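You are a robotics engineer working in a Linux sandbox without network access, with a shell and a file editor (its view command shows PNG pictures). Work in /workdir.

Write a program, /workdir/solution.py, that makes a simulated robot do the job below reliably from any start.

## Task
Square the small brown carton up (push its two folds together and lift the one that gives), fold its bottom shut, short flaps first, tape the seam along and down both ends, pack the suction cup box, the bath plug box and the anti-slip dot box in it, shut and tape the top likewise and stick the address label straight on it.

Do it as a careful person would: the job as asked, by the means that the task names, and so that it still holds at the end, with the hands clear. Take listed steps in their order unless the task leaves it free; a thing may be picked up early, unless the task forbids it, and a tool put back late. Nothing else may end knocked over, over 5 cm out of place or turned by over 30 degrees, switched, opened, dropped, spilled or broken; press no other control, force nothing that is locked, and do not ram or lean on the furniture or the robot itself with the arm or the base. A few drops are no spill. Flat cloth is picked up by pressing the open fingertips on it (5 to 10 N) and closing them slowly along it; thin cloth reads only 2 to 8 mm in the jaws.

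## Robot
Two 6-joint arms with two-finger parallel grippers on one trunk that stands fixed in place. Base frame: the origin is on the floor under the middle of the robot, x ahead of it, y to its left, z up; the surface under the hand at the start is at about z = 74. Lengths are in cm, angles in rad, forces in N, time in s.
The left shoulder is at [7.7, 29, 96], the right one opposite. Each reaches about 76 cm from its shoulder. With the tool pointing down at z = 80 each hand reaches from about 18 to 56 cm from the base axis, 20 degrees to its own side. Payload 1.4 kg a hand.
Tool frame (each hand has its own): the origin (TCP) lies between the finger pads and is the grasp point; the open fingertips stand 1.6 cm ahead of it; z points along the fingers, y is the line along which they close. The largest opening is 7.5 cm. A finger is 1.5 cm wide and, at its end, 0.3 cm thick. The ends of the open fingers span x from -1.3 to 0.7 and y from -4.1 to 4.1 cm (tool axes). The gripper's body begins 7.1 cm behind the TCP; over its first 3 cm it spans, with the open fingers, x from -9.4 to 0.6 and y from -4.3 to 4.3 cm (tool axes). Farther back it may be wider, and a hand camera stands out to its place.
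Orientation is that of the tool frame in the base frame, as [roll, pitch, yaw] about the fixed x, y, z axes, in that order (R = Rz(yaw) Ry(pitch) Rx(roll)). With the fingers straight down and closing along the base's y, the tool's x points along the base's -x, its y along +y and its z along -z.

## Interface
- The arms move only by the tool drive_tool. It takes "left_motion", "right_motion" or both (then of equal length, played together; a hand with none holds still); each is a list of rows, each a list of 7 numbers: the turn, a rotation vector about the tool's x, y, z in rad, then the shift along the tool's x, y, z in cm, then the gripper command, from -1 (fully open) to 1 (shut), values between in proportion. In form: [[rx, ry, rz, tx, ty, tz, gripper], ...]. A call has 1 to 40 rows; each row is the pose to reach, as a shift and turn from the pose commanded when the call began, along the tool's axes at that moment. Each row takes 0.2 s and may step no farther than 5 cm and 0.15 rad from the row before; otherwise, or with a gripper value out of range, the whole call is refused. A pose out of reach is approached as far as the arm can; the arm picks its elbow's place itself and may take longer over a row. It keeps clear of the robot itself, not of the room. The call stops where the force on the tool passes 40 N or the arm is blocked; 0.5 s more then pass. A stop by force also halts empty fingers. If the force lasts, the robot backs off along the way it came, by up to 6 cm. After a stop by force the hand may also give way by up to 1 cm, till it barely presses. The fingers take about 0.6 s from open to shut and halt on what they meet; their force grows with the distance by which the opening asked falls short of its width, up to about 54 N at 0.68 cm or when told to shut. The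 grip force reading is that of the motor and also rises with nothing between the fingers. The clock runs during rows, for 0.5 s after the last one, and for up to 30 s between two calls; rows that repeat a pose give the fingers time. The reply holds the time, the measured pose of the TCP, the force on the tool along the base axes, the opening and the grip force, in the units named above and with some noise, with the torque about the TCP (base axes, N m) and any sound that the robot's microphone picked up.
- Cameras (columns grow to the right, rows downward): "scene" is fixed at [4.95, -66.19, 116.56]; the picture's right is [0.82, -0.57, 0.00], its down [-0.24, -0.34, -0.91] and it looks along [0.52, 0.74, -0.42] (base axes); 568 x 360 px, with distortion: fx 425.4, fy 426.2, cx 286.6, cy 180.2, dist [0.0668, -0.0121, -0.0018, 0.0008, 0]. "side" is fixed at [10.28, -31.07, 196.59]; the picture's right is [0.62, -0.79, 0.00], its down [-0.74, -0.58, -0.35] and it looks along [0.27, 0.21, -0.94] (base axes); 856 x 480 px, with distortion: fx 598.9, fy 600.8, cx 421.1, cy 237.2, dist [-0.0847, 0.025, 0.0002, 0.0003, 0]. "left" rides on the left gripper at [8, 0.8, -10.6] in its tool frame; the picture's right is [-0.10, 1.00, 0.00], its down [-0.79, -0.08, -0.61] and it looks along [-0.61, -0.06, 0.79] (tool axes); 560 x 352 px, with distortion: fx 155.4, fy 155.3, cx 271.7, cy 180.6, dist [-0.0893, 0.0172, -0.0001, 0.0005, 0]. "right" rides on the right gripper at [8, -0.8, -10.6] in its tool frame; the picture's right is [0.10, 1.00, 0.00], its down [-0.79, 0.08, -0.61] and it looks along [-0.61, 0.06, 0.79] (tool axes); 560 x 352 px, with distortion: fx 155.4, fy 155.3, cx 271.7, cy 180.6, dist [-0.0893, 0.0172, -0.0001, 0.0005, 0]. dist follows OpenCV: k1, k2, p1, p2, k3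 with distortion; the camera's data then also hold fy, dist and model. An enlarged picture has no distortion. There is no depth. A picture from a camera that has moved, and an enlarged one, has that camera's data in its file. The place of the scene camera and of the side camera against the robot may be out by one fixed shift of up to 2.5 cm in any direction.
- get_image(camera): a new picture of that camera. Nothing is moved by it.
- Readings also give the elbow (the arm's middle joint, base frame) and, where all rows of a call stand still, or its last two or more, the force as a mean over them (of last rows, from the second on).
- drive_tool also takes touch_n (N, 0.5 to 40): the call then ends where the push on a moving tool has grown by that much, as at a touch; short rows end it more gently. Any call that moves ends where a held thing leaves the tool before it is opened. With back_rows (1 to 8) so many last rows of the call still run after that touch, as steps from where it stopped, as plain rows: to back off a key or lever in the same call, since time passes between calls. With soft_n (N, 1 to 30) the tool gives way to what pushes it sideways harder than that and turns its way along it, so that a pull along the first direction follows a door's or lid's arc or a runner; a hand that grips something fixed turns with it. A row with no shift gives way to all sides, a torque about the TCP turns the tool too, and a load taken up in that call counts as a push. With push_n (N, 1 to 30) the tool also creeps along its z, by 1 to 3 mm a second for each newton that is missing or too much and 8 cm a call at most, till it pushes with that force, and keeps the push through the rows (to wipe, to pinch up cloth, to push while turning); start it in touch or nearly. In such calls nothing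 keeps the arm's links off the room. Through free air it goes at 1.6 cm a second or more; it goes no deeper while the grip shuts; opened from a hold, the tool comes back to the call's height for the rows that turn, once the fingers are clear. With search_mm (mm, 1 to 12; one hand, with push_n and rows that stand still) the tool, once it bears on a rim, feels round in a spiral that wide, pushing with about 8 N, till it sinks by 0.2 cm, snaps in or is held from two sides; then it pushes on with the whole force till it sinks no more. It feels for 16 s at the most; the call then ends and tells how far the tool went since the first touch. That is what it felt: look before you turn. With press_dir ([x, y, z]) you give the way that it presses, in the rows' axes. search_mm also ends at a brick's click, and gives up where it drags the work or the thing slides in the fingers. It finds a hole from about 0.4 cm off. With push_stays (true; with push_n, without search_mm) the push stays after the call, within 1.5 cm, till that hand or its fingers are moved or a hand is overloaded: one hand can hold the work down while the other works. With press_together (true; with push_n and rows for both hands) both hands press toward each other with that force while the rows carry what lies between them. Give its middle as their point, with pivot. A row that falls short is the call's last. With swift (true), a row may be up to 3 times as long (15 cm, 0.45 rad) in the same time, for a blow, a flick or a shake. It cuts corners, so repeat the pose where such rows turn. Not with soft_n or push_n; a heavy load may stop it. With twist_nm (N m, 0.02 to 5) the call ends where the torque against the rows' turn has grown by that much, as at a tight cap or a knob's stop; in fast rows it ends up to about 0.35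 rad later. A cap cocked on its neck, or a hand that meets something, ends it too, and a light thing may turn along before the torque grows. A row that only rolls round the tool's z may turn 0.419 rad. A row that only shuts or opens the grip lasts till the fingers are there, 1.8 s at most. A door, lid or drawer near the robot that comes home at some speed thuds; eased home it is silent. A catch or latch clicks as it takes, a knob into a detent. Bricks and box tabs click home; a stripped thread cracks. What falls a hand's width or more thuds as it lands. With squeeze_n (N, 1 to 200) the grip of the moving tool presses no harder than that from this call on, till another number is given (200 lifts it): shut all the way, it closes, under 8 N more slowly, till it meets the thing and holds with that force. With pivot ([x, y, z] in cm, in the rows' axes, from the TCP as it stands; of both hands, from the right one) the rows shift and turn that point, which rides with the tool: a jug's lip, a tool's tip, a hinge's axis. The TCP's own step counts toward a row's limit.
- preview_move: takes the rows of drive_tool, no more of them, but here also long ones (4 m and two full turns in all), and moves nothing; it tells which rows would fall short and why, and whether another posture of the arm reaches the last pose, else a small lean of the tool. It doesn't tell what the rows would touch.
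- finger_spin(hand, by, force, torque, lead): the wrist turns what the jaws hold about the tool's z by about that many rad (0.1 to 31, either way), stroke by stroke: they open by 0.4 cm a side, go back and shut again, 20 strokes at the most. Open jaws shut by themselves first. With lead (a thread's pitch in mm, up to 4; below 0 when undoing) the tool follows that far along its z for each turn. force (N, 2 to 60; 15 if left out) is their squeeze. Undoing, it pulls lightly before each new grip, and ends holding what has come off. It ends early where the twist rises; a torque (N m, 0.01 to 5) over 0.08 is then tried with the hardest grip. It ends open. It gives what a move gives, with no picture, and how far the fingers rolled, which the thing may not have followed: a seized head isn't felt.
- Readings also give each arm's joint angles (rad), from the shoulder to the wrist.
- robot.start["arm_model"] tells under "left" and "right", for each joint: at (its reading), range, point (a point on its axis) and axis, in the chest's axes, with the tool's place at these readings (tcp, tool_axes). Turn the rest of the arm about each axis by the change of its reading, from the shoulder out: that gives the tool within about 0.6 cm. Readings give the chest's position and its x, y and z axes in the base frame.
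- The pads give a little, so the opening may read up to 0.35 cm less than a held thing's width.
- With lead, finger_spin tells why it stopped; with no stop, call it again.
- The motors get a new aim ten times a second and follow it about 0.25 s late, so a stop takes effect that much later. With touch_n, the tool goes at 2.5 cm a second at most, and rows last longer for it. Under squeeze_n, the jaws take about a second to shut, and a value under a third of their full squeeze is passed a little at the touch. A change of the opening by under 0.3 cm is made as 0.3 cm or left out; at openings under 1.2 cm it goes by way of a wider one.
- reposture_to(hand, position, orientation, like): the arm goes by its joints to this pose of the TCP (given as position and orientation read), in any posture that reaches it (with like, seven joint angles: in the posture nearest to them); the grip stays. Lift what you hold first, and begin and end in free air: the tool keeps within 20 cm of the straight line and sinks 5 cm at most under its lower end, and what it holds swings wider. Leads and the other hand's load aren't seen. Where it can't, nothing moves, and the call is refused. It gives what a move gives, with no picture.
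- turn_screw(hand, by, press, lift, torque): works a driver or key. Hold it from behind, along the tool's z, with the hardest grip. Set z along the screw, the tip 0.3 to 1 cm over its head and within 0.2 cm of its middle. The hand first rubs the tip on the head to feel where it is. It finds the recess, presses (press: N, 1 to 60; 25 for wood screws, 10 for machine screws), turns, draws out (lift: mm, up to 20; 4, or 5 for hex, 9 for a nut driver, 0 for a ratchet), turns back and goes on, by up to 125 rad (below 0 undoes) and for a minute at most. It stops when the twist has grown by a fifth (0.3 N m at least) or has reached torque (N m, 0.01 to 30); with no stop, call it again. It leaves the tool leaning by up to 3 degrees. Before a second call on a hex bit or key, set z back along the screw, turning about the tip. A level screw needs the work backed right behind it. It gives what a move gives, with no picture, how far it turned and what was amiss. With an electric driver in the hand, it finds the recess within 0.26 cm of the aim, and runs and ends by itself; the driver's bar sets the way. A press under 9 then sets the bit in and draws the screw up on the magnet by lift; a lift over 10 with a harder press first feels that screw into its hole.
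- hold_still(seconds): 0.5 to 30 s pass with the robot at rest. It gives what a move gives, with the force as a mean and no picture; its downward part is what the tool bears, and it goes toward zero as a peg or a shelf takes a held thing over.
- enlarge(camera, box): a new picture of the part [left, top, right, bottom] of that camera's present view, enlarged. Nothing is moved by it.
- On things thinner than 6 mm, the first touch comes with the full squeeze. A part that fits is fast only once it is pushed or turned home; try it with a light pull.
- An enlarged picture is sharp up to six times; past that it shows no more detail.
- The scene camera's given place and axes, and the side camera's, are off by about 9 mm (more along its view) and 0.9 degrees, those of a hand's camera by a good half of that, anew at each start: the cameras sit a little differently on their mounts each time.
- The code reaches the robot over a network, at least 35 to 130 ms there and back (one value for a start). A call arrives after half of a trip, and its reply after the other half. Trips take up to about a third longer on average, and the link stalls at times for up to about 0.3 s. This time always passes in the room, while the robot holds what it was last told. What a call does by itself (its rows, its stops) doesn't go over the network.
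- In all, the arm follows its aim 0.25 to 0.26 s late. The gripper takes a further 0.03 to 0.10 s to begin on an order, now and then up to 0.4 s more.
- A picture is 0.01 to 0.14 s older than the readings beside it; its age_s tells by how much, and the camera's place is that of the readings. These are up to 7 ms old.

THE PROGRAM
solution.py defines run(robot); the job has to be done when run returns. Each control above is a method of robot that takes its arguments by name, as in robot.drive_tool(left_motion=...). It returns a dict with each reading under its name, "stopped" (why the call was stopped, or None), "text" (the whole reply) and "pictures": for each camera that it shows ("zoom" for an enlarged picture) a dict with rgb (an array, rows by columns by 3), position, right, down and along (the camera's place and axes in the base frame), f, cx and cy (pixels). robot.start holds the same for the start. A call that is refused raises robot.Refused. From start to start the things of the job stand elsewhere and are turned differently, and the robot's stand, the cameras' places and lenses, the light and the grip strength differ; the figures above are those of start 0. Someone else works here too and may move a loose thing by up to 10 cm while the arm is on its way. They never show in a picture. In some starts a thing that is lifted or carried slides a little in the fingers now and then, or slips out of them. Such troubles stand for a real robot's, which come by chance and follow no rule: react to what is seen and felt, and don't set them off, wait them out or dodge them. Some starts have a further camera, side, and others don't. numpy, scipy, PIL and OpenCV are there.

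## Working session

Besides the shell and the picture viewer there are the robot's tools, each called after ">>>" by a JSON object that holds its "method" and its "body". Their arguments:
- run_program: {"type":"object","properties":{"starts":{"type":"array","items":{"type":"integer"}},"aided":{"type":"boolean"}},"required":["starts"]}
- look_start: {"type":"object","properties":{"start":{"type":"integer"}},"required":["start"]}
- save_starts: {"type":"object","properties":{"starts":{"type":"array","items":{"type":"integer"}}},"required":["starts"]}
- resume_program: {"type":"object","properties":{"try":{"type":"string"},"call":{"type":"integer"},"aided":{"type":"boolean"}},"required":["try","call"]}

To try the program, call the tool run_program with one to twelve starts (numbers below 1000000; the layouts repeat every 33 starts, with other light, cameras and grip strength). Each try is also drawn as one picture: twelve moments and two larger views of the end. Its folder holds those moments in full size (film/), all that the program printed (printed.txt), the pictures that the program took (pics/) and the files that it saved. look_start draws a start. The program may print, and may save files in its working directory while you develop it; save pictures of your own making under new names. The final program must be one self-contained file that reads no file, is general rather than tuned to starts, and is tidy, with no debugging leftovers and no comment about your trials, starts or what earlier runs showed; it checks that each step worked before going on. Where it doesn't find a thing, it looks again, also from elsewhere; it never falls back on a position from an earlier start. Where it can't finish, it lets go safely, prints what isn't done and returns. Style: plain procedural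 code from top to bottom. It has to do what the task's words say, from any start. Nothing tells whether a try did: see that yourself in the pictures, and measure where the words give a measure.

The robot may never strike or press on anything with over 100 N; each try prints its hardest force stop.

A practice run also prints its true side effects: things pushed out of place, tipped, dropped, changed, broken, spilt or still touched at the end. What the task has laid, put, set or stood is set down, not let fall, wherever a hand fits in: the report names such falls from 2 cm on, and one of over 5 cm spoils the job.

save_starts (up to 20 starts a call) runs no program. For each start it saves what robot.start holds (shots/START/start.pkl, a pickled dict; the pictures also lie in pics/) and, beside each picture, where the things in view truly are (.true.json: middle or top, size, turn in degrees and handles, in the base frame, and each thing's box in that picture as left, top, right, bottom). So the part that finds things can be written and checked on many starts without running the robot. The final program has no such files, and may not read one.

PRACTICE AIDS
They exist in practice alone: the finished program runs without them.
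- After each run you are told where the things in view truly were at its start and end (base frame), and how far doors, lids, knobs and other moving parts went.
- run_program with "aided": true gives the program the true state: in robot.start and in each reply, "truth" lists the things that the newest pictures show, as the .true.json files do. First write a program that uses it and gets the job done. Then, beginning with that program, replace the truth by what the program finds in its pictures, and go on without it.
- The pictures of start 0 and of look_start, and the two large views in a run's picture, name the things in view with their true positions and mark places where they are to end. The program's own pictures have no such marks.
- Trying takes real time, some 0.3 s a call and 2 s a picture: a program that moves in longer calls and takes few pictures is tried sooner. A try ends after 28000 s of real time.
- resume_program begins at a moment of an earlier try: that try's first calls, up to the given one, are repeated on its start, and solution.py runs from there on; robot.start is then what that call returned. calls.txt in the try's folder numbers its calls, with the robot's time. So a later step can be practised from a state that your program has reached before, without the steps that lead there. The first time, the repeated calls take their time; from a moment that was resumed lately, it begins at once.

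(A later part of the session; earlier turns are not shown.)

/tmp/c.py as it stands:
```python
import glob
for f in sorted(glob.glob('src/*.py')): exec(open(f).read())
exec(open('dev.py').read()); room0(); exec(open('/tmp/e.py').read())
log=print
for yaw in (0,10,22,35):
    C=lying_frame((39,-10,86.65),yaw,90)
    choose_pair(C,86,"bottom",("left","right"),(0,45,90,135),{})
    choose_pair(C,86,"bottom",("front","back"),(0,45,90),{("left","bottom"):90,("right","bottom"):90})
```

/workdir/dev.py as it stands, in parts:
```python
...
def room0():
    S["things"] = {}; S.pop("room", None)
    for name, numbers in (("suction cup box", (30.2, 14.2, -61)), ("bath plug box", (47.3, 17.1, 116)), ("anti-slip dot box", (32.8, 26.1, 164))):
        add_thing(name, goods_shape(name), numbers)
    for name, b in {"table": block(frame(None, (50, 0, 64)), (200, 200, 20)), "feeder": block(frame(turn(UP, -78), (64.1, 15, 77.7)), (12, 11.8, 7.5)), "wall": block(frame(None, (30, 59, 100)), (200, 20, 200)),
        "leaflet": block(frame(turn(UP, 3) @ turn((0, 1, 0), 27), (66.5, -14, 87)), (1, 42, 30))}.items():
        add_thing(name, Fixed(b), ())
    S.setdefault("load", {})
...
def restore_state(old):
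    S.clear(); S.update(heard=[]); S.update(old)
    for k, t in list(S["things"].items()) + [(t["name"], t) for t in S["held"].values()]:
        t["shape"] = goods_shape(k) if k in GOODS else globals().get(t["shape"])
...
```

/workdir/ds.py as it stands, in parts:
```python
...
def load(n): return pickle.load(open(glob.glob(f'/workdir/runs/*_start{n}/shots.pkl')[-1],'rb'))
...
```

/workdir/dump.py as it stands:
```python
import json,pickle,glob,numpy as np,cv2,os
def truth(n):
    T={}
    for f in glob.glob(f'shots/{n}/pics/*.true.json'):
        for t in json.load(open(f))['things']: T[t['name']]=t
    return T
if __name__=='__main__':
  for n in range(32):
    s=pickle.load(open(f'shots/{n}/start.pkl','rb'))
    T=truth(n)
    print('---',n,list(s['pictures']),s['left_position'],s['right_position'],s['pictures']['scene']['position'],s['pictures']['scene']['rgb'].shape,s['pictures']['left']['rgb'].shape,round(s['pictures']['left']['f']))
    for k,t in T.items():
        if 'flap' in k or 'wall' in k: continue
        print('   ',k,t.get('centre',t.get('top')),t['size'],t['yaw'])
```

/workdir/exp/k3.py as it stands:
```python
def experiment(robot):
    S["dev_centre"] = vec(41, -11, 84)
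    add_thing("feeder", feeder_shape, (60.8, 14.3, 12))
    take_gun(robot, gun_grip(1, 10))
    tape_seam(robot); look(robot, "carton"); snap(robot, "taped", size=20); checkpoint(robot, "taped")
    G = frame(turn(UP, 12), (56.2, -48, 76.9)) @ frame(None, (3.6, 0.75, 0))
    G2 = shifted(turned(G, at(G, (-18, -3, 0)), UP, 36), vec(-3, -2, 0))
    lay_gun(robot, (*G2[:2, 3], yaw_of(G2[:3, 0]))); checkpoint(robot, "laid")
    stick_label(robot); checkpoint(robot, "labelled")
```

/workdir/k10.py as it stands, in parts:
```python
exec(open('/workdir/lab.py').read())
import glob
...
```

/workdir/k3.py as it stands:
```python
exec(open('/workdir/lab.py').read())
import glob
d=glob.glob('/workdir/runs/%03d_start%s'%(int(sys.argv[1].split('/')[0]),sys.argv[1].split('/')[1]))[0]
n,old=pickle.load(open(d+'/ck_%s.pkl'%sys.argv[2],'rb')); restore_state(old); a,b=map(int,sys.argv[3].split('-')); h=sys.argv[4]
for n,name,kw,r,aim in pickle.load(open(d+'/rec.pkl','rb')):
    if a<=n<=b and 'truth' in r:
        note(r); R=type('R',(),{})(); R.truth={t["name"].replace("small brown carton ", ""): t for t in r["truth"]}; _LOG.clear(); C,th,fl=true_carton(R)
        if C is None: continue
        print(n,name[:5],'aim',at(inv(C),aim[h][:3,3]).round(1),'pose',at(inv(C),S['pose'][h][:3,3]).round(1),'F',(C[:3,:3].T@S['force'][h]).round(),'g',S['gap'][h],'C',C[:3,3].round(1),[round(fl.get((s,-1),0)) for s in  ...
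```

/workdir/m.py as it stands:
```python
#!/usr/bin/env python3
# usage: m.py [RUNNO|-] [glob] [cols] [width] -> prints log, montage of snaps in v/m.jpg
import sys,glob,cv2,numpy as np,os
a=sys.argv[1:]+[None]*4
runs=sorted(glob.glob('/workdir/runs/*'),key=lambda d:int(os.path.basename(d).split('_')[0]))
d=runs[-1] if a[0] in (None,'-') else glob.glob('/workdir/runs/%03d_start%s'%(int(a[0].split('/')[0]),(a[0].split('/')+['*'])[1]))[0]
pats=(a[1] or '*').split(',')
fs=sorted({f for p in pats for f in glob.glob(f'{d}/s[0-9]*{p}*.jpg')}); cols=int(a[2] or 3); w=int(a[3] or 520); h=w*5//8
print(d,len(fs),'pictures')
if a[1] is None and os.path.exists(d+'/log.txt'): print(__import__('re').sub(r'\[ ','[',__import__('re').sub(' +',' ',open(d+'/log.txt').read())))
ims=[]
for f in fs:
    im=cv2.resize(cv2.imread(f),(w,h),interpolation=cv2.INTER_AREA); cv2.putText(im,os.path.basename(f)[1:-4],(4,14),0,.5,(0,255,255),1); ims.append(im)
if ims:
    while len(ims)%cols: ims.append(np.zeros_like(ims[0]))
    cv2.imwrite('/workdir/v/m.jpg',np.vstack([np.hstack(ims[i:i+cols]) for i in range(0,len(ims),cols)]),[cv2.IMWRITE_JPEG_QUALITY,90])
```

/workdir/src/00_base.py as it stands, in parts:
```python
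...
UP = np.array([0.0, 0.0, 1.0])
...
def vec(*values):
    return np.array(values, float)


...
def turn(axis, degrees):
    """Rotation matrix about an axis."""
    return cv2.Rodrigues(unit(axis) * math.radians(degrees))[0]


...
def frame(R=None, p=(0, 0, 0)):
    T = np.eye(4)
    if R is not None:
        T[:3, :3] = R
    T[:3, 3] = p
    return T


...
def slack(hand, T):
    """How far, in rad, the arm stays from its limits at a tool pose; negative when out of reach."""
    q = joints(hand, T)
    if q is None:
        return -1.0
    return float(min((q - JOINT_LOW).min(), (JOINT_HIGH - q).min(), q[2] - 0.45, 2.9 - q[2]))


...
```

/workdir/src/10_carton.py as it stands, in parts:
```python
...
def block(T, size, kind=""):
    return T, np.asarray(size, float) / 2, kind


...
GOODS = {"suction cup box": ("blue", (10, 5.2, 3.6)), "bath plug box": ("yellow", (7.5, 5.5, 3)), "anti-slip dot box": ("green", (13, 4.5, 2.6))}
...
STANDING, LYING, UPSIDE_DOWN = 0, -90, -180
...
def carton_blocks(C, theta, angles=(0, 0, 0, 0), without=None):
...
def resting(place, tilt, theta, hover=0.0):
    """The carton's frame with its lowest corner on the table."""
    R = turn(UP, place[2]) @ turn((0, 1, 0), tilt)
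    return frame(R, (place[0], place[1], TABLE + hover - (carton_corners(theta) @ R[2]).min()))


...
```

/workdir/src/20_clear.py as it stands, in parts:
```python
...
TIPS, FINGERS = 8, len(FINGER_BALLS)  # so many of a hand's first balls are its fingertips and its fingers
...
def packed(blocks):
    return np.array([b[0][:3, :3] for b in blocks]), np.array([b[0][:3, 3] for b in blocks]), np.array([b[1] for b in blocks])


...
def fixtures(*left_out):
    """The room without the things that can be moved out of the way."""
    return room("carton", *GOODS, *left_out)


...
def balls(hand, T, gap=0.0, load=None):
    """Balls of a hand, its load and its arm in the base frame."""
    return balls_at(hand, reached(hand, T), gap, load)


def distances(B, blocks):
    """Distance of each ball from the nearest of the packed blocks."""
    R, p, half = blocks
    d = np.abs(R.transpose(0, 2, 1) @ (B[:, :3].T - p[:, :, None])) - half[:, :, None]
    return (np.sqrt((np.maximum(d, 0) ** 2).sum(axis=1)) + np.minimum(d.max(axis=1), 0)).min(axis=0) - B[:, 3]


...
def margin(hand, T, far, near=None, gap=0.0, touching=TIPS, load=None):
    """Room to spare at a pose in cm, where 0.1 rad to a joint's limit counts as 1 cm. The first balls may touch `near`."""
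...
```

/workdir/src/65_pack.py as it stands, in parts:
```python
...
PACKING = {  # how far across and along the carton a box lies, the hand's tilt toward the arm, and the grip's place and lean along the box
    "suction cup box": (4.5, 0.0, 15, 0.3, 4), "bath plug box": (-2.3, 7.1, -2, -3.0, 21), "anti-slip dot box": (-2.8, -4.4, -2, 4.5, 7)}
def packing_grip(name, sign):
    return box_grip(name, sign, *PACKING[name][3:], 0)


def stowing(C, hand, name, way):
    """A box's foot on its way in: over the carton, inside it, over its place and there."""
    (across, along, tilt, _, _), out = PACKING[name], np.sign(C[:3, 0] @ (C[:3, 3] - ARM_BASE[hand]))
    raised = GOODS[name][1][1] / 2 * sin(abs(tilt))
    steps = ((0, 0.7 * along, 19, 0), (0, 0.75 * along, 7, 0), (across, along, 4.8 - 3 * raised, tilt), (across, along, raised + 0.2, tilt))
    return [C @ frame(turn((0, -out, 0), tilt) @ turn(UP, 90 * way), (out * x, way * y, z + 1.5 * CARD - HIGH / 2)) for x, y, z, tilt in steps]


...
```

```bash
cd /workdir && export OMP_NUM_THREADS=1 && cat lab.py | head -30; cat > k11.py <<'E'
exec(open('/workdir/lab.py').read())
n,old=pickle.load(open('/workdir/runs/068_start135/ck_s7.pkl','rb')); restore_state(old)
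far=fixtures()
def rep(place,name,key,way=-1):
    C=resting(place,STANDING,90); PACKING[name]=key
    near=packed(carton_blocks(C,90)); out=[]
    F=stowing(C,'right',name,way); T=[f@packing_grip(name,1) for f in F]
    if min(slack('right',t) for t in T)<0: return 'unreach'
    w=GOODS[name][1][1]
    d=np.min([distances(balls('right',t,w+0.7),near) for t in T[2:]],axis=0)
    suc=packed([block(C@frame(turn(UP,90),(-4.8,0,-2.7)),(10,5.2,3.6))])
    return 'r%.1f f%.1f b%.1f c%.1f l%.1f s%.1f'%(min(margin('right',t,far) for t in T),d[:FINGERS].min(),d[FINGERS:FINGERS+13].min(),d[FINGERS+13:FINGERS+17].min(),d[FINGERS+17:].min(),distances(balls('right',T[-1],w+0.7),suc).min())
places=[vec(42,-12,46),vec(42,-10,52),vec(44,-8,52),vec(44,-4,52)]
for name,keys in (("suction cup box",[(-0.5,0,0,0.3,4),(0,0,5,0.3,4),(1,0,10,.3,4)]),
  ("bath plug box",[(-2.3,7.1,-2,-3,21),(3.6,7.1,15,-3,21),(3.9,7.1,20,-3,21),(4.2,7.1,24,-3,21),(4.2,7.1,24,-2.8,24)]),
  ("anti-slip dot box",[(-2.8,-4.4,-2,4.5,7),(3.6,-4.4,15,4.5,7),(3.9,-4.4,20,4.5,7),(3.9,-4.4,20,4.2,5)])):
    for k in keys: print(name[:4],k,*[rep(p,name,k) for p in places],sep=' | ')
E
python k11.py
```

```text
# loads src + dev helpers for offline planning tests
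import glob,os,pickle
os.environ['DRY']='1'
exec(compile("".join(open(f).read()+"\n\n" for f in sorted(glob.glob('/workdir/src/*.py')))+open('/workdir/dev.py').read(),'all','exec'))
from dump import truth
class Still:
    def __init__(s,n): s.start=pickle.load(open('/workdir/shots/%d/start.pkl'%n,'rb'))
def why(hand,T,far,near,gap,touching):
    q=joints(hand,T)
    if q is None: return 'reach'
    B=balls(hand,T,gap); d=distances(B,far); n=distances(B[touching:],near) if near else np.array([9])
    return 'q%s far %.1f(%d) near %.1f(%d)'%(q.round(2),d.min(),d.argmin(),n.min(),n.argmin()+touching)
def set_room(n,only=None):
    begin(Still(n)); R=pickle.load(open('/workdir/v/rooms.pkl','rb'))[n]
    S['lower flaps']=0; R['carton']=np.r_[R['carton'],LYING]
    for k,v in R.items():
        if only is None or k in only: add_thing(k,goods_shape(k) if k in GOODS else globals()[k.split()[-1]+'_shape'],v)
suct | (-0.5, 0, 0, 0.3, 4) | r2.2 f1.6 b1.2 c0.8 l-0.3 s-1.6 | r2.2 f1.6 b1.2 c0.8 l-0.3 s-1.6 | r1.5 f1.6 b1.2 c0.8 l-0.3 s-1.6 | r0.7 f1.6 b1.2 c0.8 l-0.3 s-1.6
suct | (0, 0, 5, 0.3, 4) | r2.2 f1.6 b1.2 c0.8 l0.8 s-1.3 | r2.2 f1.6 b1.2 c0.8 l0.9 s-1.3 | r1.5 f1.6 b1.2 c0.8 l0.9 s-1.3 | r0.7 f1.6 b1.2 c0.8 l0.8 s-1.3
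suct | (1, 0, 10, 0.3, 4) | r2.2 f1.6 b1.2 c0.8 l1.8 s-0.4 | r2.2 f1.6 b1.2 c0.8 l1.9 s-0.4 | r1.5 f1.6 b1.2 c0.8 l1.8 s-0.4 | r0.7 f1.6 b1.2 c0.8 l1.7 s-0.4
bath | (-2.3, 7.1, -2, -3, 21) | r1.9 f0.1 b1.1 c0.8 l-0.5 s-1.3 | r1.9 f0.1 b1.1 c0.8 l-0.4 s-1.3 | r1.9 f0.1 b1.1 c0.8 l-0.4 s-1.3 | r1.9 f0.1 b1.1 c0.8 l-0.5 s-1.3
bath | (3.6, 7.1, 15, -3, 21) | r2.5 f0.3 b1.6 c0.8 l-0.6 s0.3 | r2.5 f0.3 b1.6 c0.8 l-0.5 s0.3 | r2.5 f0.3 b1.6 c0.8 l-0.5 s0.3 | r2.5 f0.3 b1.6 c0.8 l-0.7 s0.3
bath | (3.9, 7.1, 20, -3, 21) | r2.6 f0.5 b1.5 c0.8 l0.3 s0.2 | r2.6 f0.5 b1.5 c0.8 l0.6 s0.2 | r2.6 f0.5 b1.5 c0.8 l0.5 s0.2 | r2.6 f0.5 b1.5 c0.8 l0.3 s0.2
bath | (4.2, 7.1, 24, -3, 21) | r2.8 f0.6 b1.2 c0.8 l0.5 s0.3 | r2.7 f0.6 b1.2 c0.8 l0.5 s0.3 | r2.8 f0.6 b1.2 c0.8 l0.5 s0.3 | r2.7 f0.6 b1.2 c0.8 l0.6 s0.3
bath | (4.2, 7.1, 24, -2.8, 24) | r2.8 f0.3 b0.6 c1.4 l0.4 s0.3 | r2.8 f0.3 b0.6 c1.4 l0.4 s0.3 | r2.8 f0.3 b0.6 c1.4 l0.4 s0.3 | r2.8 f0.3 b0.6 c1.4 l0.4 s0.3
anti | (-2.8, -4.4, -2, 4.5, 7) | r1.7 f0.1 b0.6 c1.7 l-0.0 s-1.6 | r1.7 f0.1 b0.6 c1.7 l0.1 s-1.6 | r1.7 f0.1 b0.6 c1.7 l0.1 s-1.6 | r1.4 f0.1 b0.6 c1.7 l-0.0 s-1.6
anti | (3.6, -4.4, 15, 4.5, 7) | r2.1 f1.1 b0.6 c1.7 l0.6 s1.3 | r2.1 f1.1 b0.6 c1.7 l0.6 s1.3 | r2.1 f1.1 b0.6 c1.7 l0.6 s1.3 | r1.4 f1.1 b0.6 c1.7 l0.6 s1.3
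anti | (3.9, -4.4, 20, 4.5, 7) | r2.3 f1.0 b0.6 c1.7 l1.5 s1.1 | r2.3 f1.0 b0.6 c1.7 l1.6 s1.1 | r2.3 f1.0 b0.6 c1.7 l1.6 s1.1 | r1.4 f1.0 b0.6 c1.7 l1.5 s1.1
anti | (3.9, -4.4, 20, 4.2, 5) | r2.3 f1.0 b0.6 c1.5 l1.7 s1.1 | r2.3 f1.0 b0.6 c1.5 l1.8 s1.1 | r2.0 f1.0 b0.6 c1.5 l1.8 s1.1 | r1.2 f1.0 b0.6 c1.5 l1.7 s1.1
```

```bash
cd /workdir && export OMP_NUM_THREADS=1 && cat c.py; python c.py 68/135 ready0 200,201,205,206,207,208; grep -h "leant" runs/06[0-8]*/log.txt | sed 's/.*drive_tool//' | sort | uniq -c | sort -rn | head -20; grep -vE "flap [0-9]+:" runs/068_start145/log.txt | cut -c1-170 | sed -n '/==== 2/,$p' | head -90
```

```text
# c.py RUN/START CK calls -> nearest things to the hands' balls
exec(open('/workdir/lab.py').read())
r,s=sys.argv[1].split('/'); d=glob.glob('/workdir/runs/%03d_start%s'%(int(r),s))[0]
restore_state(pickle.load(open(f'{d}/ck_{sys.argv[2]}.pkl','rb'))[1]); R={x[0]:x for x in pickle.load(open(d+'/rec.pkl','rb'))}
for n in map(int,sys.argv[3].split(',')):
    note(R[n][3])
    for h in HANDS:
        B=standing(h); o=sorted((distances(B,packed(parts_of(k))).min(),k,distances(B,packed(parts_of(k))).argmin()) for k in S['things'])
        print(n,h,*['%s %.1f (%d)'%(k,v,i) for v,k,i in o[:3]],'arms %.1f'%between(B,standing(other(h))))
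if len(sys.argv)>4:
    for k,t in S['things'].items(): print(k,t['numbers'].round(1),t.get('share'))
200 left carton -0.4 (0) feeder 12.1 (14) bath plug box 13.9 (28) arms 1.6
200 right carton 0.9 (37) suction cup box 16.3 (37) table 18.4 (37) arms 1.6
201 left carton -0.4 (0) feeder 12.1 (14) bath plug box 13.9 (28) arms 1.6
201 right carton 0.8 (37) suction cup box 16.3 (37) table 18.4 (37) arms 1.6
205 left carton -0.4 (0) feeder 12.1 (14) bath plug box 13.9 (28) arms 1.5
205 right carton 0.9 (37) suction cup box 16.2 (37) table 18.4 (37) arms 1.5
206 left carton -0.4 (0) feeder 12.1 (14) bath plug box 13.9 (28) arms 1.6
206 right carton 1.0 (38) suction cup box 14.8 (37) table 17.5 (37) arms 1.6
207 left carton -0.4 (1) feeder 12.1 (14) bath plug box 13.8 (14) arms 1.5
207 right carton 5.6 (38) suction cup box 12.3 (37) table 15.9 (37) arms 1.5
208 left carton -0.4 (1) feeder 12.0 (14) bath plug box 13.8 (14) arms 1.8
208 right carton -1.1 (38) suction cup box 13.2 (37) table 15.2 (37) arms 1.8
      3  the left forearm leant on something, up to 5 N
      2  the right forearm leant on something, up to 12 N
      2  the left forearm leant on something, up to 6 N
      1  the left upper arm leant on something, up to 4 N | heard: rip
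      1  the left forearm leant on something, up to 14 N
      1  the left forearm leant on something, up to 10 N
! ==== 2 fold the short bottom flaps t150 ck s2 call 73
! places 20 [ 40. -10.  46.] 4.0 [40. -6. 46.] 4.0
! pinch 4.8 left [0, 3.5, -30, 1] 35 [ 40. -10.  46.]
#80 t169 pinched L p[29.7 -7.  94.3] e[ 0.3 -0.7  1.4] a3.4 F[0 0 0] g0.3
#81 t177 set L p[43.9 -1.8 99. ] e[0.6 0.7 1.2] a1.9 F[2 0 3] g0.3
   wall 79 |  -1   0   0  -0 | [40.5 -8.2 87. ] yaw 46 tip 3
#87 see carton [40.9 -7.9] [46. 79.  6.  2. -1.  2.  0.] err [-0.1 -0.2] [ 0  0 12  1 -1  2] s78 n225 d0.10 [71, 18]
#91 see carton [40.9 -7.8] [46. 79. -7.  2. -1.  1.  0.] err [-0.1 -0.2] [ 0  0  0  1 -1  1] s86 n260 d0.08 [80, 26]
! short 1.05 (-3.5, -1, 12, 0, 0) (-3.5, -1, 12, 20, 5)
   #106 drive_tool stopped in row 8 (left hand): the held thing left the tool; the commanded pose is now the measured one
   #107 drive_tool stopped in row 1 (left hand): the held thing left the tool; the commanded pose is now the measured one
  pinched wall 81 | -11  -2 164 164 | [40.8 -7.2 86.6] yaw 47 tip 0
#109 t219  L p[30.3 -2.1 88.3] e[ 0.3 -0.3  0.7] a1.6 F[-1  2  1] g1.7 R p[ 45.3 -17.1  88.1] e[-0.3  0.1  0.3] a0.5 F[ 1 -1  1] g1.7
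#115 see carton [40.7 -7.3] [ 45.  87. -10.  -1. 106. 106.   0.] err [-0.1 -0. ] [-1  0  1  0 -2 -2] s81 n280 d0.08 [76, 66, 71, 72]
! ==== 3 fold the long bottom flaps t223 ck s3 call 115
! long 1.14 (1, 50, -50) (-1, 50, 0)
  pressed wall 87 |  91  89 100 100 | LOW  11  -3  -0   ? [41.8 -6.4 86.6] yaw 44 tip 0
   #132 drive_tool stopped in row 5 (left hand): the held thing left the tool; the commanded pose is now the measured one
#137 see carton [41. -7.] [ 44.  87.  52.  48.  99. 103.  -0.] err [-0.1 -0.1] [ 0  0  0 -1  0  5] s86 n302 d0.07 [80, 73, 66]
! ==== 4 tape the bottom t262 ck s4 call 137
! shift gun right spare 1.8 bonus -0.2 [ 54. -55.  -6.] [ 45 -54  20]
#147 t282 gripped R p[ 45.4 -57.6  76.4] e[-0.7 -0.4  0.1] a1.5 F[-2  2  0] g2.2
#166 t303 gripped R p[ 37.7 -59.8  76.5] e[-0.7 -0.6  0.4] a1.5 F[-2  2  4] g2.2
! straddle (8, 30, 1) 1.20
#176 see carton [41.3 -6.6] [ 42.  88.  88.  91. 102.  98.  -0.] err [-0.2 -0.2] [-1  1  4  7  3  0] s82 n168 d0.09 [72, 69, 63]
#180 see in hand [-0.1 -1.1] [ 0.1  0.3  0.  -0.4] s47 n79 d0.80 ck ready0 call 180
#181 roll [-13.5  -5.    0.    0.    0. ] -> [-13.5   0.8  -6.1] 0 gun [0.3 0.1 0. ] box [ 0.4 -0.3]
#182 roll [-12.5  -4.    0.    7.    0. ] -> [-12.    0.8  -5.2] 1 gun [-0.2  0.2  0.2] box [ 0.4 -0.3]
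#183 roll [-12.5  -1.5   0.    3.    0. ] -> [-12.3   0.9  -2.6] 1 gun [0.  0.2 0. ] box [ 0.4 -0.3]
#184 roll [-12.5  -0.3   0.    2.5   0. ] -> [-12.4   0.9  -1.3] 1 gun [0.1 0.2 0. ] box [ 0.4 -0.3]
#185 roll [-12.5  -0.3   0.    2.5   1. ] -> [-12.4   0.4  -0.6] 1 gun [0.  0.2 0. ] box [ 0.4 -0.3]
#186 roll [-12.5  -0.3   0.    2.5   2. ] -> [-12.1  -0.1   0.4] 1 gun [0.1 0.2 0. ] box [ 0.4 -0.3]
#187 roll [-12.5  -0.3   0.    2.5   3. ] -> [-12.1  -0.3   0.7] 1 gun [ 0.1  0.2 -0. ] box [ 0.4 -0.3]
#188 roll [-12.5  -0.3   0.    2.5   4. ] -> [-11.9  -0.6   1.4] 0 gun [0.1 0.1 0. ] box [ 0.3 -0.2]
#189 roll [-3.   1.2  0.   2.  -7. ] -> [-10.8   2.7  -2.3] -9 gun [-0.6  0.2  0.1] box [ 0.4 -0.2]
#194 roll [  8.    1.2 -48.    0.   -7. ] -> [1.9 5.2 0.6] -59 gun [-0.2  0.3 -0.3] box [11.7 -1.6]
#195 roll [ 11.5   1.2 -48.    0.   -4. ] -> [4.8 4.9 0.9] -58 gun [-0.4  0.3 -0.4] box [13.  -2.8]
#196 roll [ 12.    1.2 -48.    0.   -4. ] -> [5.6 4.6 0.9] -57 gun [-0.3  0.3 -0.4] box [13.4 -3.3]
#197 roll [ 12.    1.2 -48.    1.   -4. ] -> [6.2 4.2 0.8] -56 gun [-0.3  0.3 -0.4] box [13.6 -3.5]
#198 roll [ 12.    1.2 -48.    2.   -4. ] -> [6.9 3.7 0.8] -55 gun [-0.4  0.3 -0.4] box [13.7 -3.9]
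#199 roll [ 12.    1.2 -48.    3.   -4. ] -> [7.  3.6 0.9] -55 gun [-0.4  0.3 -0.4] box [13.8 -3.9]
#200 roll [ 12.    1.2 -48.    4.   -4. ] -> [7.5 3.4 0.8] -54 gun [-0.3  0.3 -0.5] box [13.9 -4.1]
#201 roll [ 12.    1.2 -48.    5.   -4. ] -> [8.6 2.8 0.9] -52 gun [-0.3  0.3 -0.4] box [14.2 -4.6]
#202 roll [ 12.    1.2 -48.    6.   -4. ] -> [13.6 -0.9  0.5] -44 gun [-0.1  0.3 -0.4] box [14.3 -4.6]
#203 roll [ 12.    1.2 -48.    7.   -4. ] -> [16.  -2.3  0.4] -39 gun [-0.2  0.3 -0.4] box [14.3 -4.6]
#204 roll [ 12.    1.2 -48.    8.   -4. ] -> [16.9 -2.5  0.6] -38 gun [-0.1  0.3 -0.4] box [14.3 -4.6]
#205 roll [ 12.    1.2 -48.    9.   -4. ] -> [17.8 -3.   0.7] -37 gun [-0.1  0.2 -0.4] box [14.3 -4.6]
#206 roll [ 12.    1.2 -48.   10.   -4. ] -> [19.5 -3.5  0.9] -34 gun [-0.1  0.3 -0.3] box [14.3 -4.6]
#207 roll [ 12.    1.2 -48.   11.   -4. ] -> [19.6 -3.5  0.9] -34 gun [-0.2  0.3 -0.3] box [14.3 -4.6]
#209 roll [ 12.5  -2.  -48.   -6.   -1. ] -> [6.4 2.8 1.1] -59 gun [ 0.2  0.2 -0.3] box [14.1 -4.8]
#210 roll [ 12.5  -5.  -48.   -6.    0. ] -> [5.6 2.6 0.9] -62 gun [ 0.1  0.3 -0.2] box [14.1 -4.8]
#211 roll [ 12.5  -5.  -48.   -6.   -2. ] -> [5.6 2.5 0.8] -62 gun [ 0.1  0.2 -0. ] box [14.1 -4.8]
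#212 roll [ 12.5  -5.  -48.   -6.   -4. ] -> [5.6 2.5 0.7] -63 gun [ 0.1  0.3 -0. ] box [14.1 -4.8]
#213 roll [ 12.5  -5.  -48.   -6.   -6. ] -> [5.6 2.7 0.3] -63 gun [0.  0.3 0.1] box [14.1 -4.8]
#214 roll [ 12.5  -5.  -48.   -6.   -8. ] -> [ 5.   3.2 -0.5] -64 gun [-0.1  0.2  0.2] box [14.2 -4.5]
#215 roll [ 12.5  -5.  -48.   -6.  -10. ] -> [ 5.1  3.2 -0.6] -64 gun [-0.2  0.2  0.2] box [14.2 -4.5]
#217 roll [ 13.  -5. -48.   0.   0.] -> [ 5.7  3.2 -0.3] -61 gun [-0.3  0.4 -0.1] box [14.3 -4.4]
#218 roll [ 19.5  -5.  -18.    0.    0. ] -> [ 8.7  2.  -0.8] -34 gun [-0.4  1.   0.5] box [14.4 -4.3]
#220 roll [ 19.5   6.  -10.    0.    0. ] -> [19.6 -0.3  5.4] -10 gun [ 0.5  1.  -0.1] box [26.  -9.4]
#221 roll [ 19.5  10.  -10.    0.    0. ] -> [19.5 -0.2  9.5] -9 gun [ 0.6  1.  -0. ] box [26.  -9.4]
#222 roll [ 19.5  14.  -10.    0.    0. ] -> [19.6 -0.2 13.6] -9 gun [0.6 0.9 0.1] box [26.  -9.4]
#230 see carton [31.8  5.9] [ 63.  89.  55.  53. 103.  98.  -0.] err [  0.8 -12.8] [68  1  2 13  4  0] s11 n175 d0.31 [3, 9, 5, 4]
#232 see carton [30.9  7.5] [  7.  88.  88.  86. 102.  98.  -0.] err [ -0.2 -11.1] [13  1 35 47  3  0] s9 n184 d0.44 [7, 6, 7, 8]
#234 see carton [27.2 15.7] [ 82.  92.  87.  87. 102.  98.  -0.] err [-3.9 -3. ] [87  5 34 48  3  0] s45 n137 d0.15 [39, 22, 29, 20, 25, 37, 7, 37, 39, 38]
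#236 see carton [30.9 18.6] [-5. 87. 53. 66. 98. 98. -0.] err [-0.1 -0.1] [ 0 -1  0 27 -1  0] s84 n196 d0.09 [68, 39, 42, 44, 48, 50, 70, 75, 69, 49]
!! FAILED tape the bottom the tape does not hold the seam
#244 see carton [30.9 18.4] [-5. 88. 53. 62. 98. 97. -0.] err [-0.2 -0.3] [ 0  1  0 22  0 -1] s81 n247 d0.08 [74, 38, 33, 40, 37, 47, 59, 77, 67, 47]
#244 see carton [30.9 18.4] [-5. 88. 53. 62. 99. 93. -0.] err [-0.2 -0.3] [ 0  1  0 22  0 -5] s81 n247 d0.07
#253 t503 gripped R p[ 35.9 -60.5  76.5] e[-0.9 -0.5  0.2] a1.5 F[-2  0  2] g2.2
! straddle (8, 20, -1) -12.00
#258 see carton [30.8 18.4] [-6. 89. 53. 62. 99. 93. -0.] err [-0.2 -0.3] [ 0  1  0 23  0 -5] s82 n226 d0.08
#263 see carton [31.4 18.9] [ -7.  87.  54.  84. 101.  98.  -0.] err [-0.2 -0.1] [ 0  0 -1  0  3  0] s85 n173 d0.10 [65, 76, 55]
!! FAILED tape the bottom the long flaps do not shut
   #271 drive_tool left hand out of reach, approached as far as the arm can: row 3 (row 3: joint 4 at its end (1 is at the shoulder); short by 1.0 cm and 0.017 rad)
#276 see carton [32.  18.3] [-8. 89. 53. 44. 97. 94. -0.] err [-0.2 -0.2] [ 0  0  0 -1 -1 -4] s89 n265 d0.07 [82, 41, 44, 47, 49, 66, 59, 82, 76, 46]
#285 t572 gripped R p[ 34.8 -60.7  76.5] e[-0.8 -0.3  0.1] a1.7 F[-1  0  1] g2.2
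!! FAILED tape the bottom a pose is out of the right arm's reach
#298 see carton [32.  18.4] [-8. 89. 55. 43. 95. 98. -0.] err [-0.1 -0.2] [ 0  0  1 -2 -4  0] s87 n277 d0.08 [81, 40, 42, 45, 49, 66, 66, 82, 75, 44]
#307 t626 gripped R p[ 33.6 -60.8  76.5] e[-0.9 -0.4  0.3] a1.6 F[-1  0  1] g2.2
!! FAILED tape the bottom a pose is out of the right arm's reach
#320 see carton [32.  18.3] [-8. 89. 53. 43. 96. 99. -0.] err [-0.2 -0.2] [ 0  0  0 -2 -2  0] s89 n262 d0.08 [82, 42, 41, 45, 48, 67, 60, 83, 77, 47]
LEFT ['tape the bottom']
real time 1474 s, calls 320, sim 650 s
```

```bash
cd /workdir && export OMP_NUM_THREADS=1 && ./m.py 68/145 top,down 2 700; python k3.py 68/145 ready0 180-194 right | cut -c1-150
```

```text
/workdir/runs/068_start145 2 pictures
180 get_i aim [  0.3 -19.4  22.4] pose [ -0.  -19.2  17.9] F [ 2. -4. -4.] g 2.18 C [41.5 -6.4 86.6] [0, 0, 0, 0]
181 drive aim [  0.3 -19.4  22.4] pose [  0.3 -16.7  17.8] F [ 2. -2. -5.] g 2.18 C [41.5 -6.4 86.6] [0, 0, 0, 0]
182 drive aim [  0.8 -16.9  22.6] pose [  0.2 -15.5  18.7] F [ 1. -9. -4.] g 2.18 C [41.5 -6.4 86.6] [0, 0, 0, 0]
183 drive aim [  0.7 -10.8  21. ] pose [  0.1 -15.8  21.3] F [ 0. -4. -5.] g 2.18 C [41.5 -6.4 86.6] [2, 0, 0, 0]
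184 drive aim [  0.8 -13.6  25. ] pose [  0.2 -15.8  22.5] F [-0. -2. -6.] g 2.18 C [41.5 -6.4 86.6] [2, 0, 0, 0]
185 drive aim [  0.8 -14.   26.4] pose [  0.3 -15.7  23.3] F [ 1. -2. -4.] g 2.18 C [41.5 -6.4 86.6] [2, 0, 0, 0]
186 drive aim [  0.8 -14.   27.1] pose [  0.5 -15.4  24.3] F [ 1. -4. -4.] g 2.18 C [41.5 -6.4 86.6] [2, 0, 0, 0]
187 drive aim [  0.9 -13.9  27.8] pose [  0.6 -15.4  24.6] F [ 2. -2. -5.] g 2.18 C [41.5 -6.4 86.6] [2, 0, 0, 0]
188 drive aim [  0.9 -13.9  28.6] pose [  0.5 -15.1  25.3] F [-0. -2. -4.] g 2.18 C [41.5 -6.4 86.6] [2, 0, 0, 0]
189 drive aim [  0.9 -13.9  29.3] pose [ -0.4 -11.3  21.6] F [  1. -12.  -3.] g 2.29 C [41.5 -6.4 86.7] [2, 1, 0, 0]
190 enlar aim [ 0.2 -5.  22.9] pose [ -0.4 -11.3  21.6] F [  1. -12.  -3.] g 2.29 C [41.5 -6.4 86.7] [2, 1, 0, 0]
191 drive aim [  2.  -15.2  22.9] pose [  1.8 -16.2  19.8] F [ 3. -1. -3.] g 2.18 C [35.4  2.2 86.6] [1, 0, 0, 0]
192 drive aim [  2.  -15.3  22.9] pose [  1.8 -16.3  19.8] F [ 2. -1. -3.] g 2.18 C [35.3  2.3 86.6] [1, 0, 0, 0]
193 drive aim [  1.8 -15.3  22.9] pose [  1.6 -16.3  19.8] F [ 4. -1. -3.] g 2.18 C [35.4  2.3 86.6] [2, 0, 0, 0]
194 drive aim [  3.1 -15.9  22.9] pose [-3.   3.8 17.8] F [-1. -9. -1.] g 2.18 C [34.9  2.9 86.6] [0, 0, 0, 0]
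```

View /workdir/v/m.jpg

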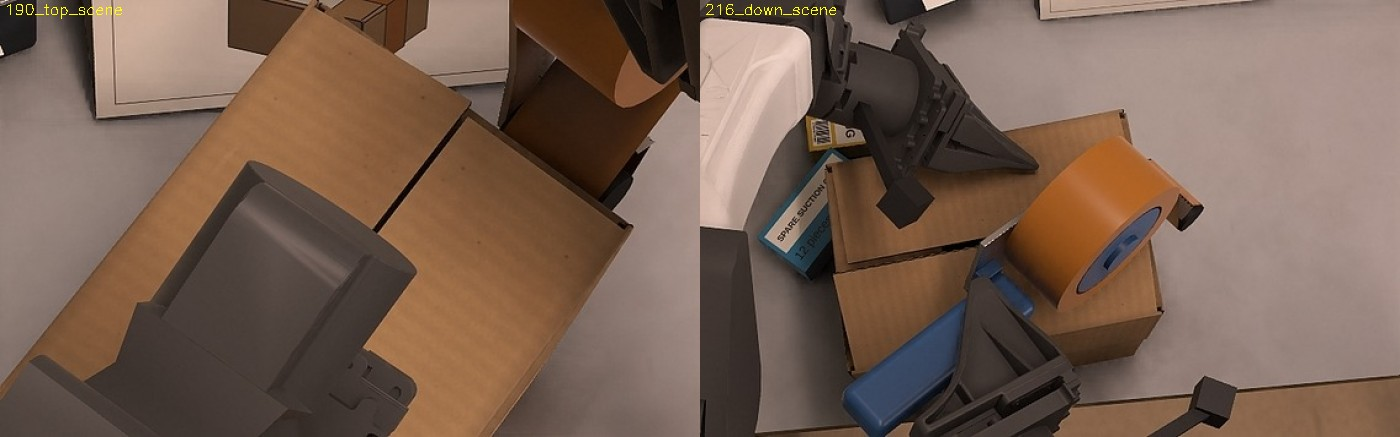

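```bash
cd /workdir && python - <<'E'
import pickle,re,glob
for d in sorted(glob.glob('runs/0[56]*/rec.pkl')):
    R=pickle.load(open(d,'rb'))
    h=[(n,re.findall('heard: (.*)',r['text'])[0]) for n,name,kw,r,aim in R if 'heard' in r.get('text','')]
    L=open(d.replace('rec.pkl','log.txt')).read()
    m=re.findall(r'#(\d+) roll \[-12.5 +(-[\d.]+) +0. +7. +0. \] -> (.*)',L)
    if m: print(d[5:17],*['\n   #%s %s'%(a,c) for a,b,c in m],'\n   ',' '.join('%d:%s'%(n,''.join(w[0] for w in s.split(', '))) for n,s in h))
E
ls runs/068_start145/film | head -30
```

```text
063_start103 
   #154 [-11.9   0.2  -4.8] 1 gun [-0.   0.3  0.2] box [0.5 0.1] 
    154:r 155:r 157:rr 162:rrr 163:r 166:r 167:r 173:s
063_start105 
   #221 [-12.    0.3  -4.8] 1 gun [-0.3  0.1  0.1] box [-0.   0.1] 
    221:r 222:r 224:srr 229:rrr 230:r 233:r 234:r 240:s
064_start103 
   #527 [-11.9   0.2  -4.7] 1 gun [-0.   0.3  0.1] 
    527:rsr 528:rr 530:rr 535:rrr 536:r 539:r 540:r 545:s
068_start135 
   #188 [-11.9   0.5  -5. ] 1 gun [-0.5  0.4  0. ] box [0. 0.] 
    188:r 189:r 192:r 193:rr 197:r 198:rrr 199:r 208:r 209:r 215:s 389:t
068_start145 
   #182 [-12.    0.8  -5.2] 1 gun [-0.2  0.2  0.2] box [ 0.4 -0.3] 
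    
00_0s.png
01_62s.png
02_92s.png
03_128s.png
04_177s.png
05_223s.png
06_275s.png
07_343s.png
08_472s.png
09_515s.png
10_595s.png
11_650s.png
```

```bash
cd /workdir && python - <<'E'
import pickle,re,glob
for d in sorted(glob.glob('runs/0*/rec.pkl')):
    L=open(d.replace('rec.pkl','log.txt')).read()
    if ' roll ' not in L and 'gun' not in L: continue
    R=pickle.load(open(d,'rb'))
    h=[(x[0],re.findall('heard: (.*)',x[3]['text'])[0]) for x in R if 'heard' in x[3].get('text','')]
    m=re.findall(r'#(\d+) roll',L)
    if m or h: print(d[5:17],m[:1],m[-1:],' '.join('%d:%s'%(n,''.join(w[0] for w in s.split(', '))) for n,s in h)[:150])
R=pickle.load(open('runs/068_start145/rec.pkl','rb'))
for x in R:
    if x[0]==182: print(x[3]['text'][:1500]); print([t for t in x[3]['truth'] if 'gun' in t['name']])
E
```

```text
018_start0/r ['29'] ['31'] 
019_start0/r ['29'] ['43'] 
057_start0/r ['286'] ['304'] 288:rsr 289:srsrr 290:rr 295:rrrr 296:r 298:r 299:rsr 302:s
059_start0/r ['173'] ['190'] 175:rr 181:s 184:r 187:r 188:rr 191:s
063_start103 ['153'] ['173'] 154:r 155:r 157:rr 162:rrr 163:r 166:r 167:r 173:s
063_start105 ['220'] ['240'] 221:r 222:r 224:srr 229:rrr 230:r 233:r 234:r 240:s
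064_start103 ['526'] ['545'] 527:rsr 528:rr 530:rr 535:rrr 536:r 539:r 540:r 545:s
068_start135 ['187'] ['215'] 188:r 189:r 192:r 193:rr 197:r 198:rrr 199:r 208:r 209:r 215:s 389:t
068_start145 ['181'] ['222'] 
time: 326.3
left_position: [34.05, -0.39, 93.62]
left_orientation: [3.142, 0.478, 2.302]
left_ft_force: [-1.9, 3.1, 23.1]
left_wrist_torque: [-0.16, 0.23, 0.02]
left_finger_gap: 3.11
left_grip_force: 4.7
left_joint angles: [0.824, 0.283, 0.0, 1.702, 0.679, 1.566, -0.012]
left_elbow: [12.42, 23.1, 121.39]
right_position: [51.55, -17.85, 106.15]
right_orientation: [3.038, 1.37, -2.48]
right_ft_force: [6.7, -5.8, -4.4]
right_wrist_torque: [-0.88, -0.72, 0.08]
right_finger_gap: 2.18
right_grip_force: 52.9
right_joint angles: [0.04, 0.04, 0.0, 2.039, -0.243, 0.862, -0.154]
right_elbow: [9.1, -29.87, 122.39]
right joints allow a turn about the tool's z of: [2.094, -2.094]
chest position: [-0.01, 0.01, 95.98]
chest axes: [[1.0, 0.0, 0.0001], [0.0, 1.0, 0.0], [-0.0001, 0.0, 1.0]]
[{'name': 'blue tape gun', 'centre': [52.8, -20.0, 100.9], 'size': [30.7, 12.5, 5.8], 'yaw': -143.0, 'tilt': 86, 'foot_top_z': [85.3, 116.4], 'handles': [[52.1, -18.4, 110.2]]}]
```

```bash
cd /workdir && ls runs/068_start145/pics | sed -n '1,400p' | grep -E "^1(7[6-9]|8|9)" ; python - <<'E'
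import cv2,glob,numpy as np
a=cv2.imread(glob.glob('runs/068_start145/s190*')[0]); b=cv2.imread(glob.glob('runs/068_start145/s216*')[0]); c=cv2.imread(glob.glob('runs/068_start135/s194*')[0]); d=cv2.imread(glob.glob('runs/068_start135/s211*')[0])
print(a.shape,b.shape,c.shape)
f=lambda x:cv2.resize(x,(700,437))
cv2.imwrite('v/m.jpg',np.hstack([f(c),f(d)]))
E
```

```text
176_left.json
176_left.png
177_side.json
177_side.png
179_scene.json
179_scene.png
180_right.json
180_right.png
181_left.json
181_left.png
182_side.json
182_side.png
190_scene.json
190_scene.png
191_left.json
191_left.png
192_side.json
192_side.png
195_scene.json
195_scene.png
196_left.json
196_left.png
197_side.json
197_side.png
199_scene.json
199_scene.png
(357, 568, 3) (357, 568, 3) (357, 568, 3)
```

View /workdir/v/m.jpg

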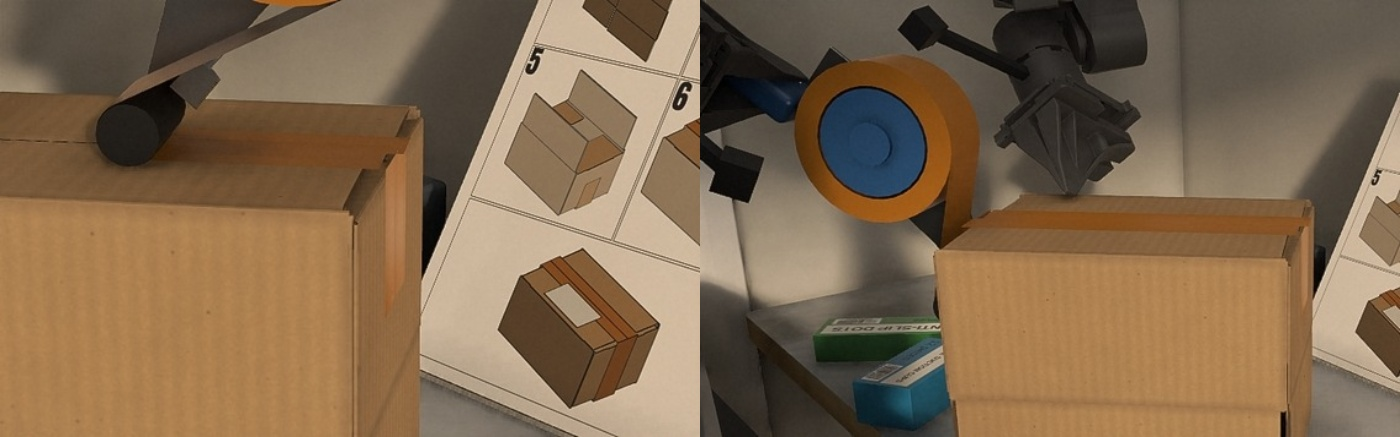

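```bash
cd /workdir && python - <<'E'
import cv2,glob,numpy as np
d='runs/068_start145/'
f=lambda p:cv2.resize(cv2.imread(d+p),(780,460))
cv2.imwrite('v/m.jpg',np.vstack([np.hstack([f('pics/179_scene.png'),f('pics/182_side.png')]),np.hstack([f('film/07_343s.png'),f('film/08_472s.png')])]))
E
```

```text
(no output)
```

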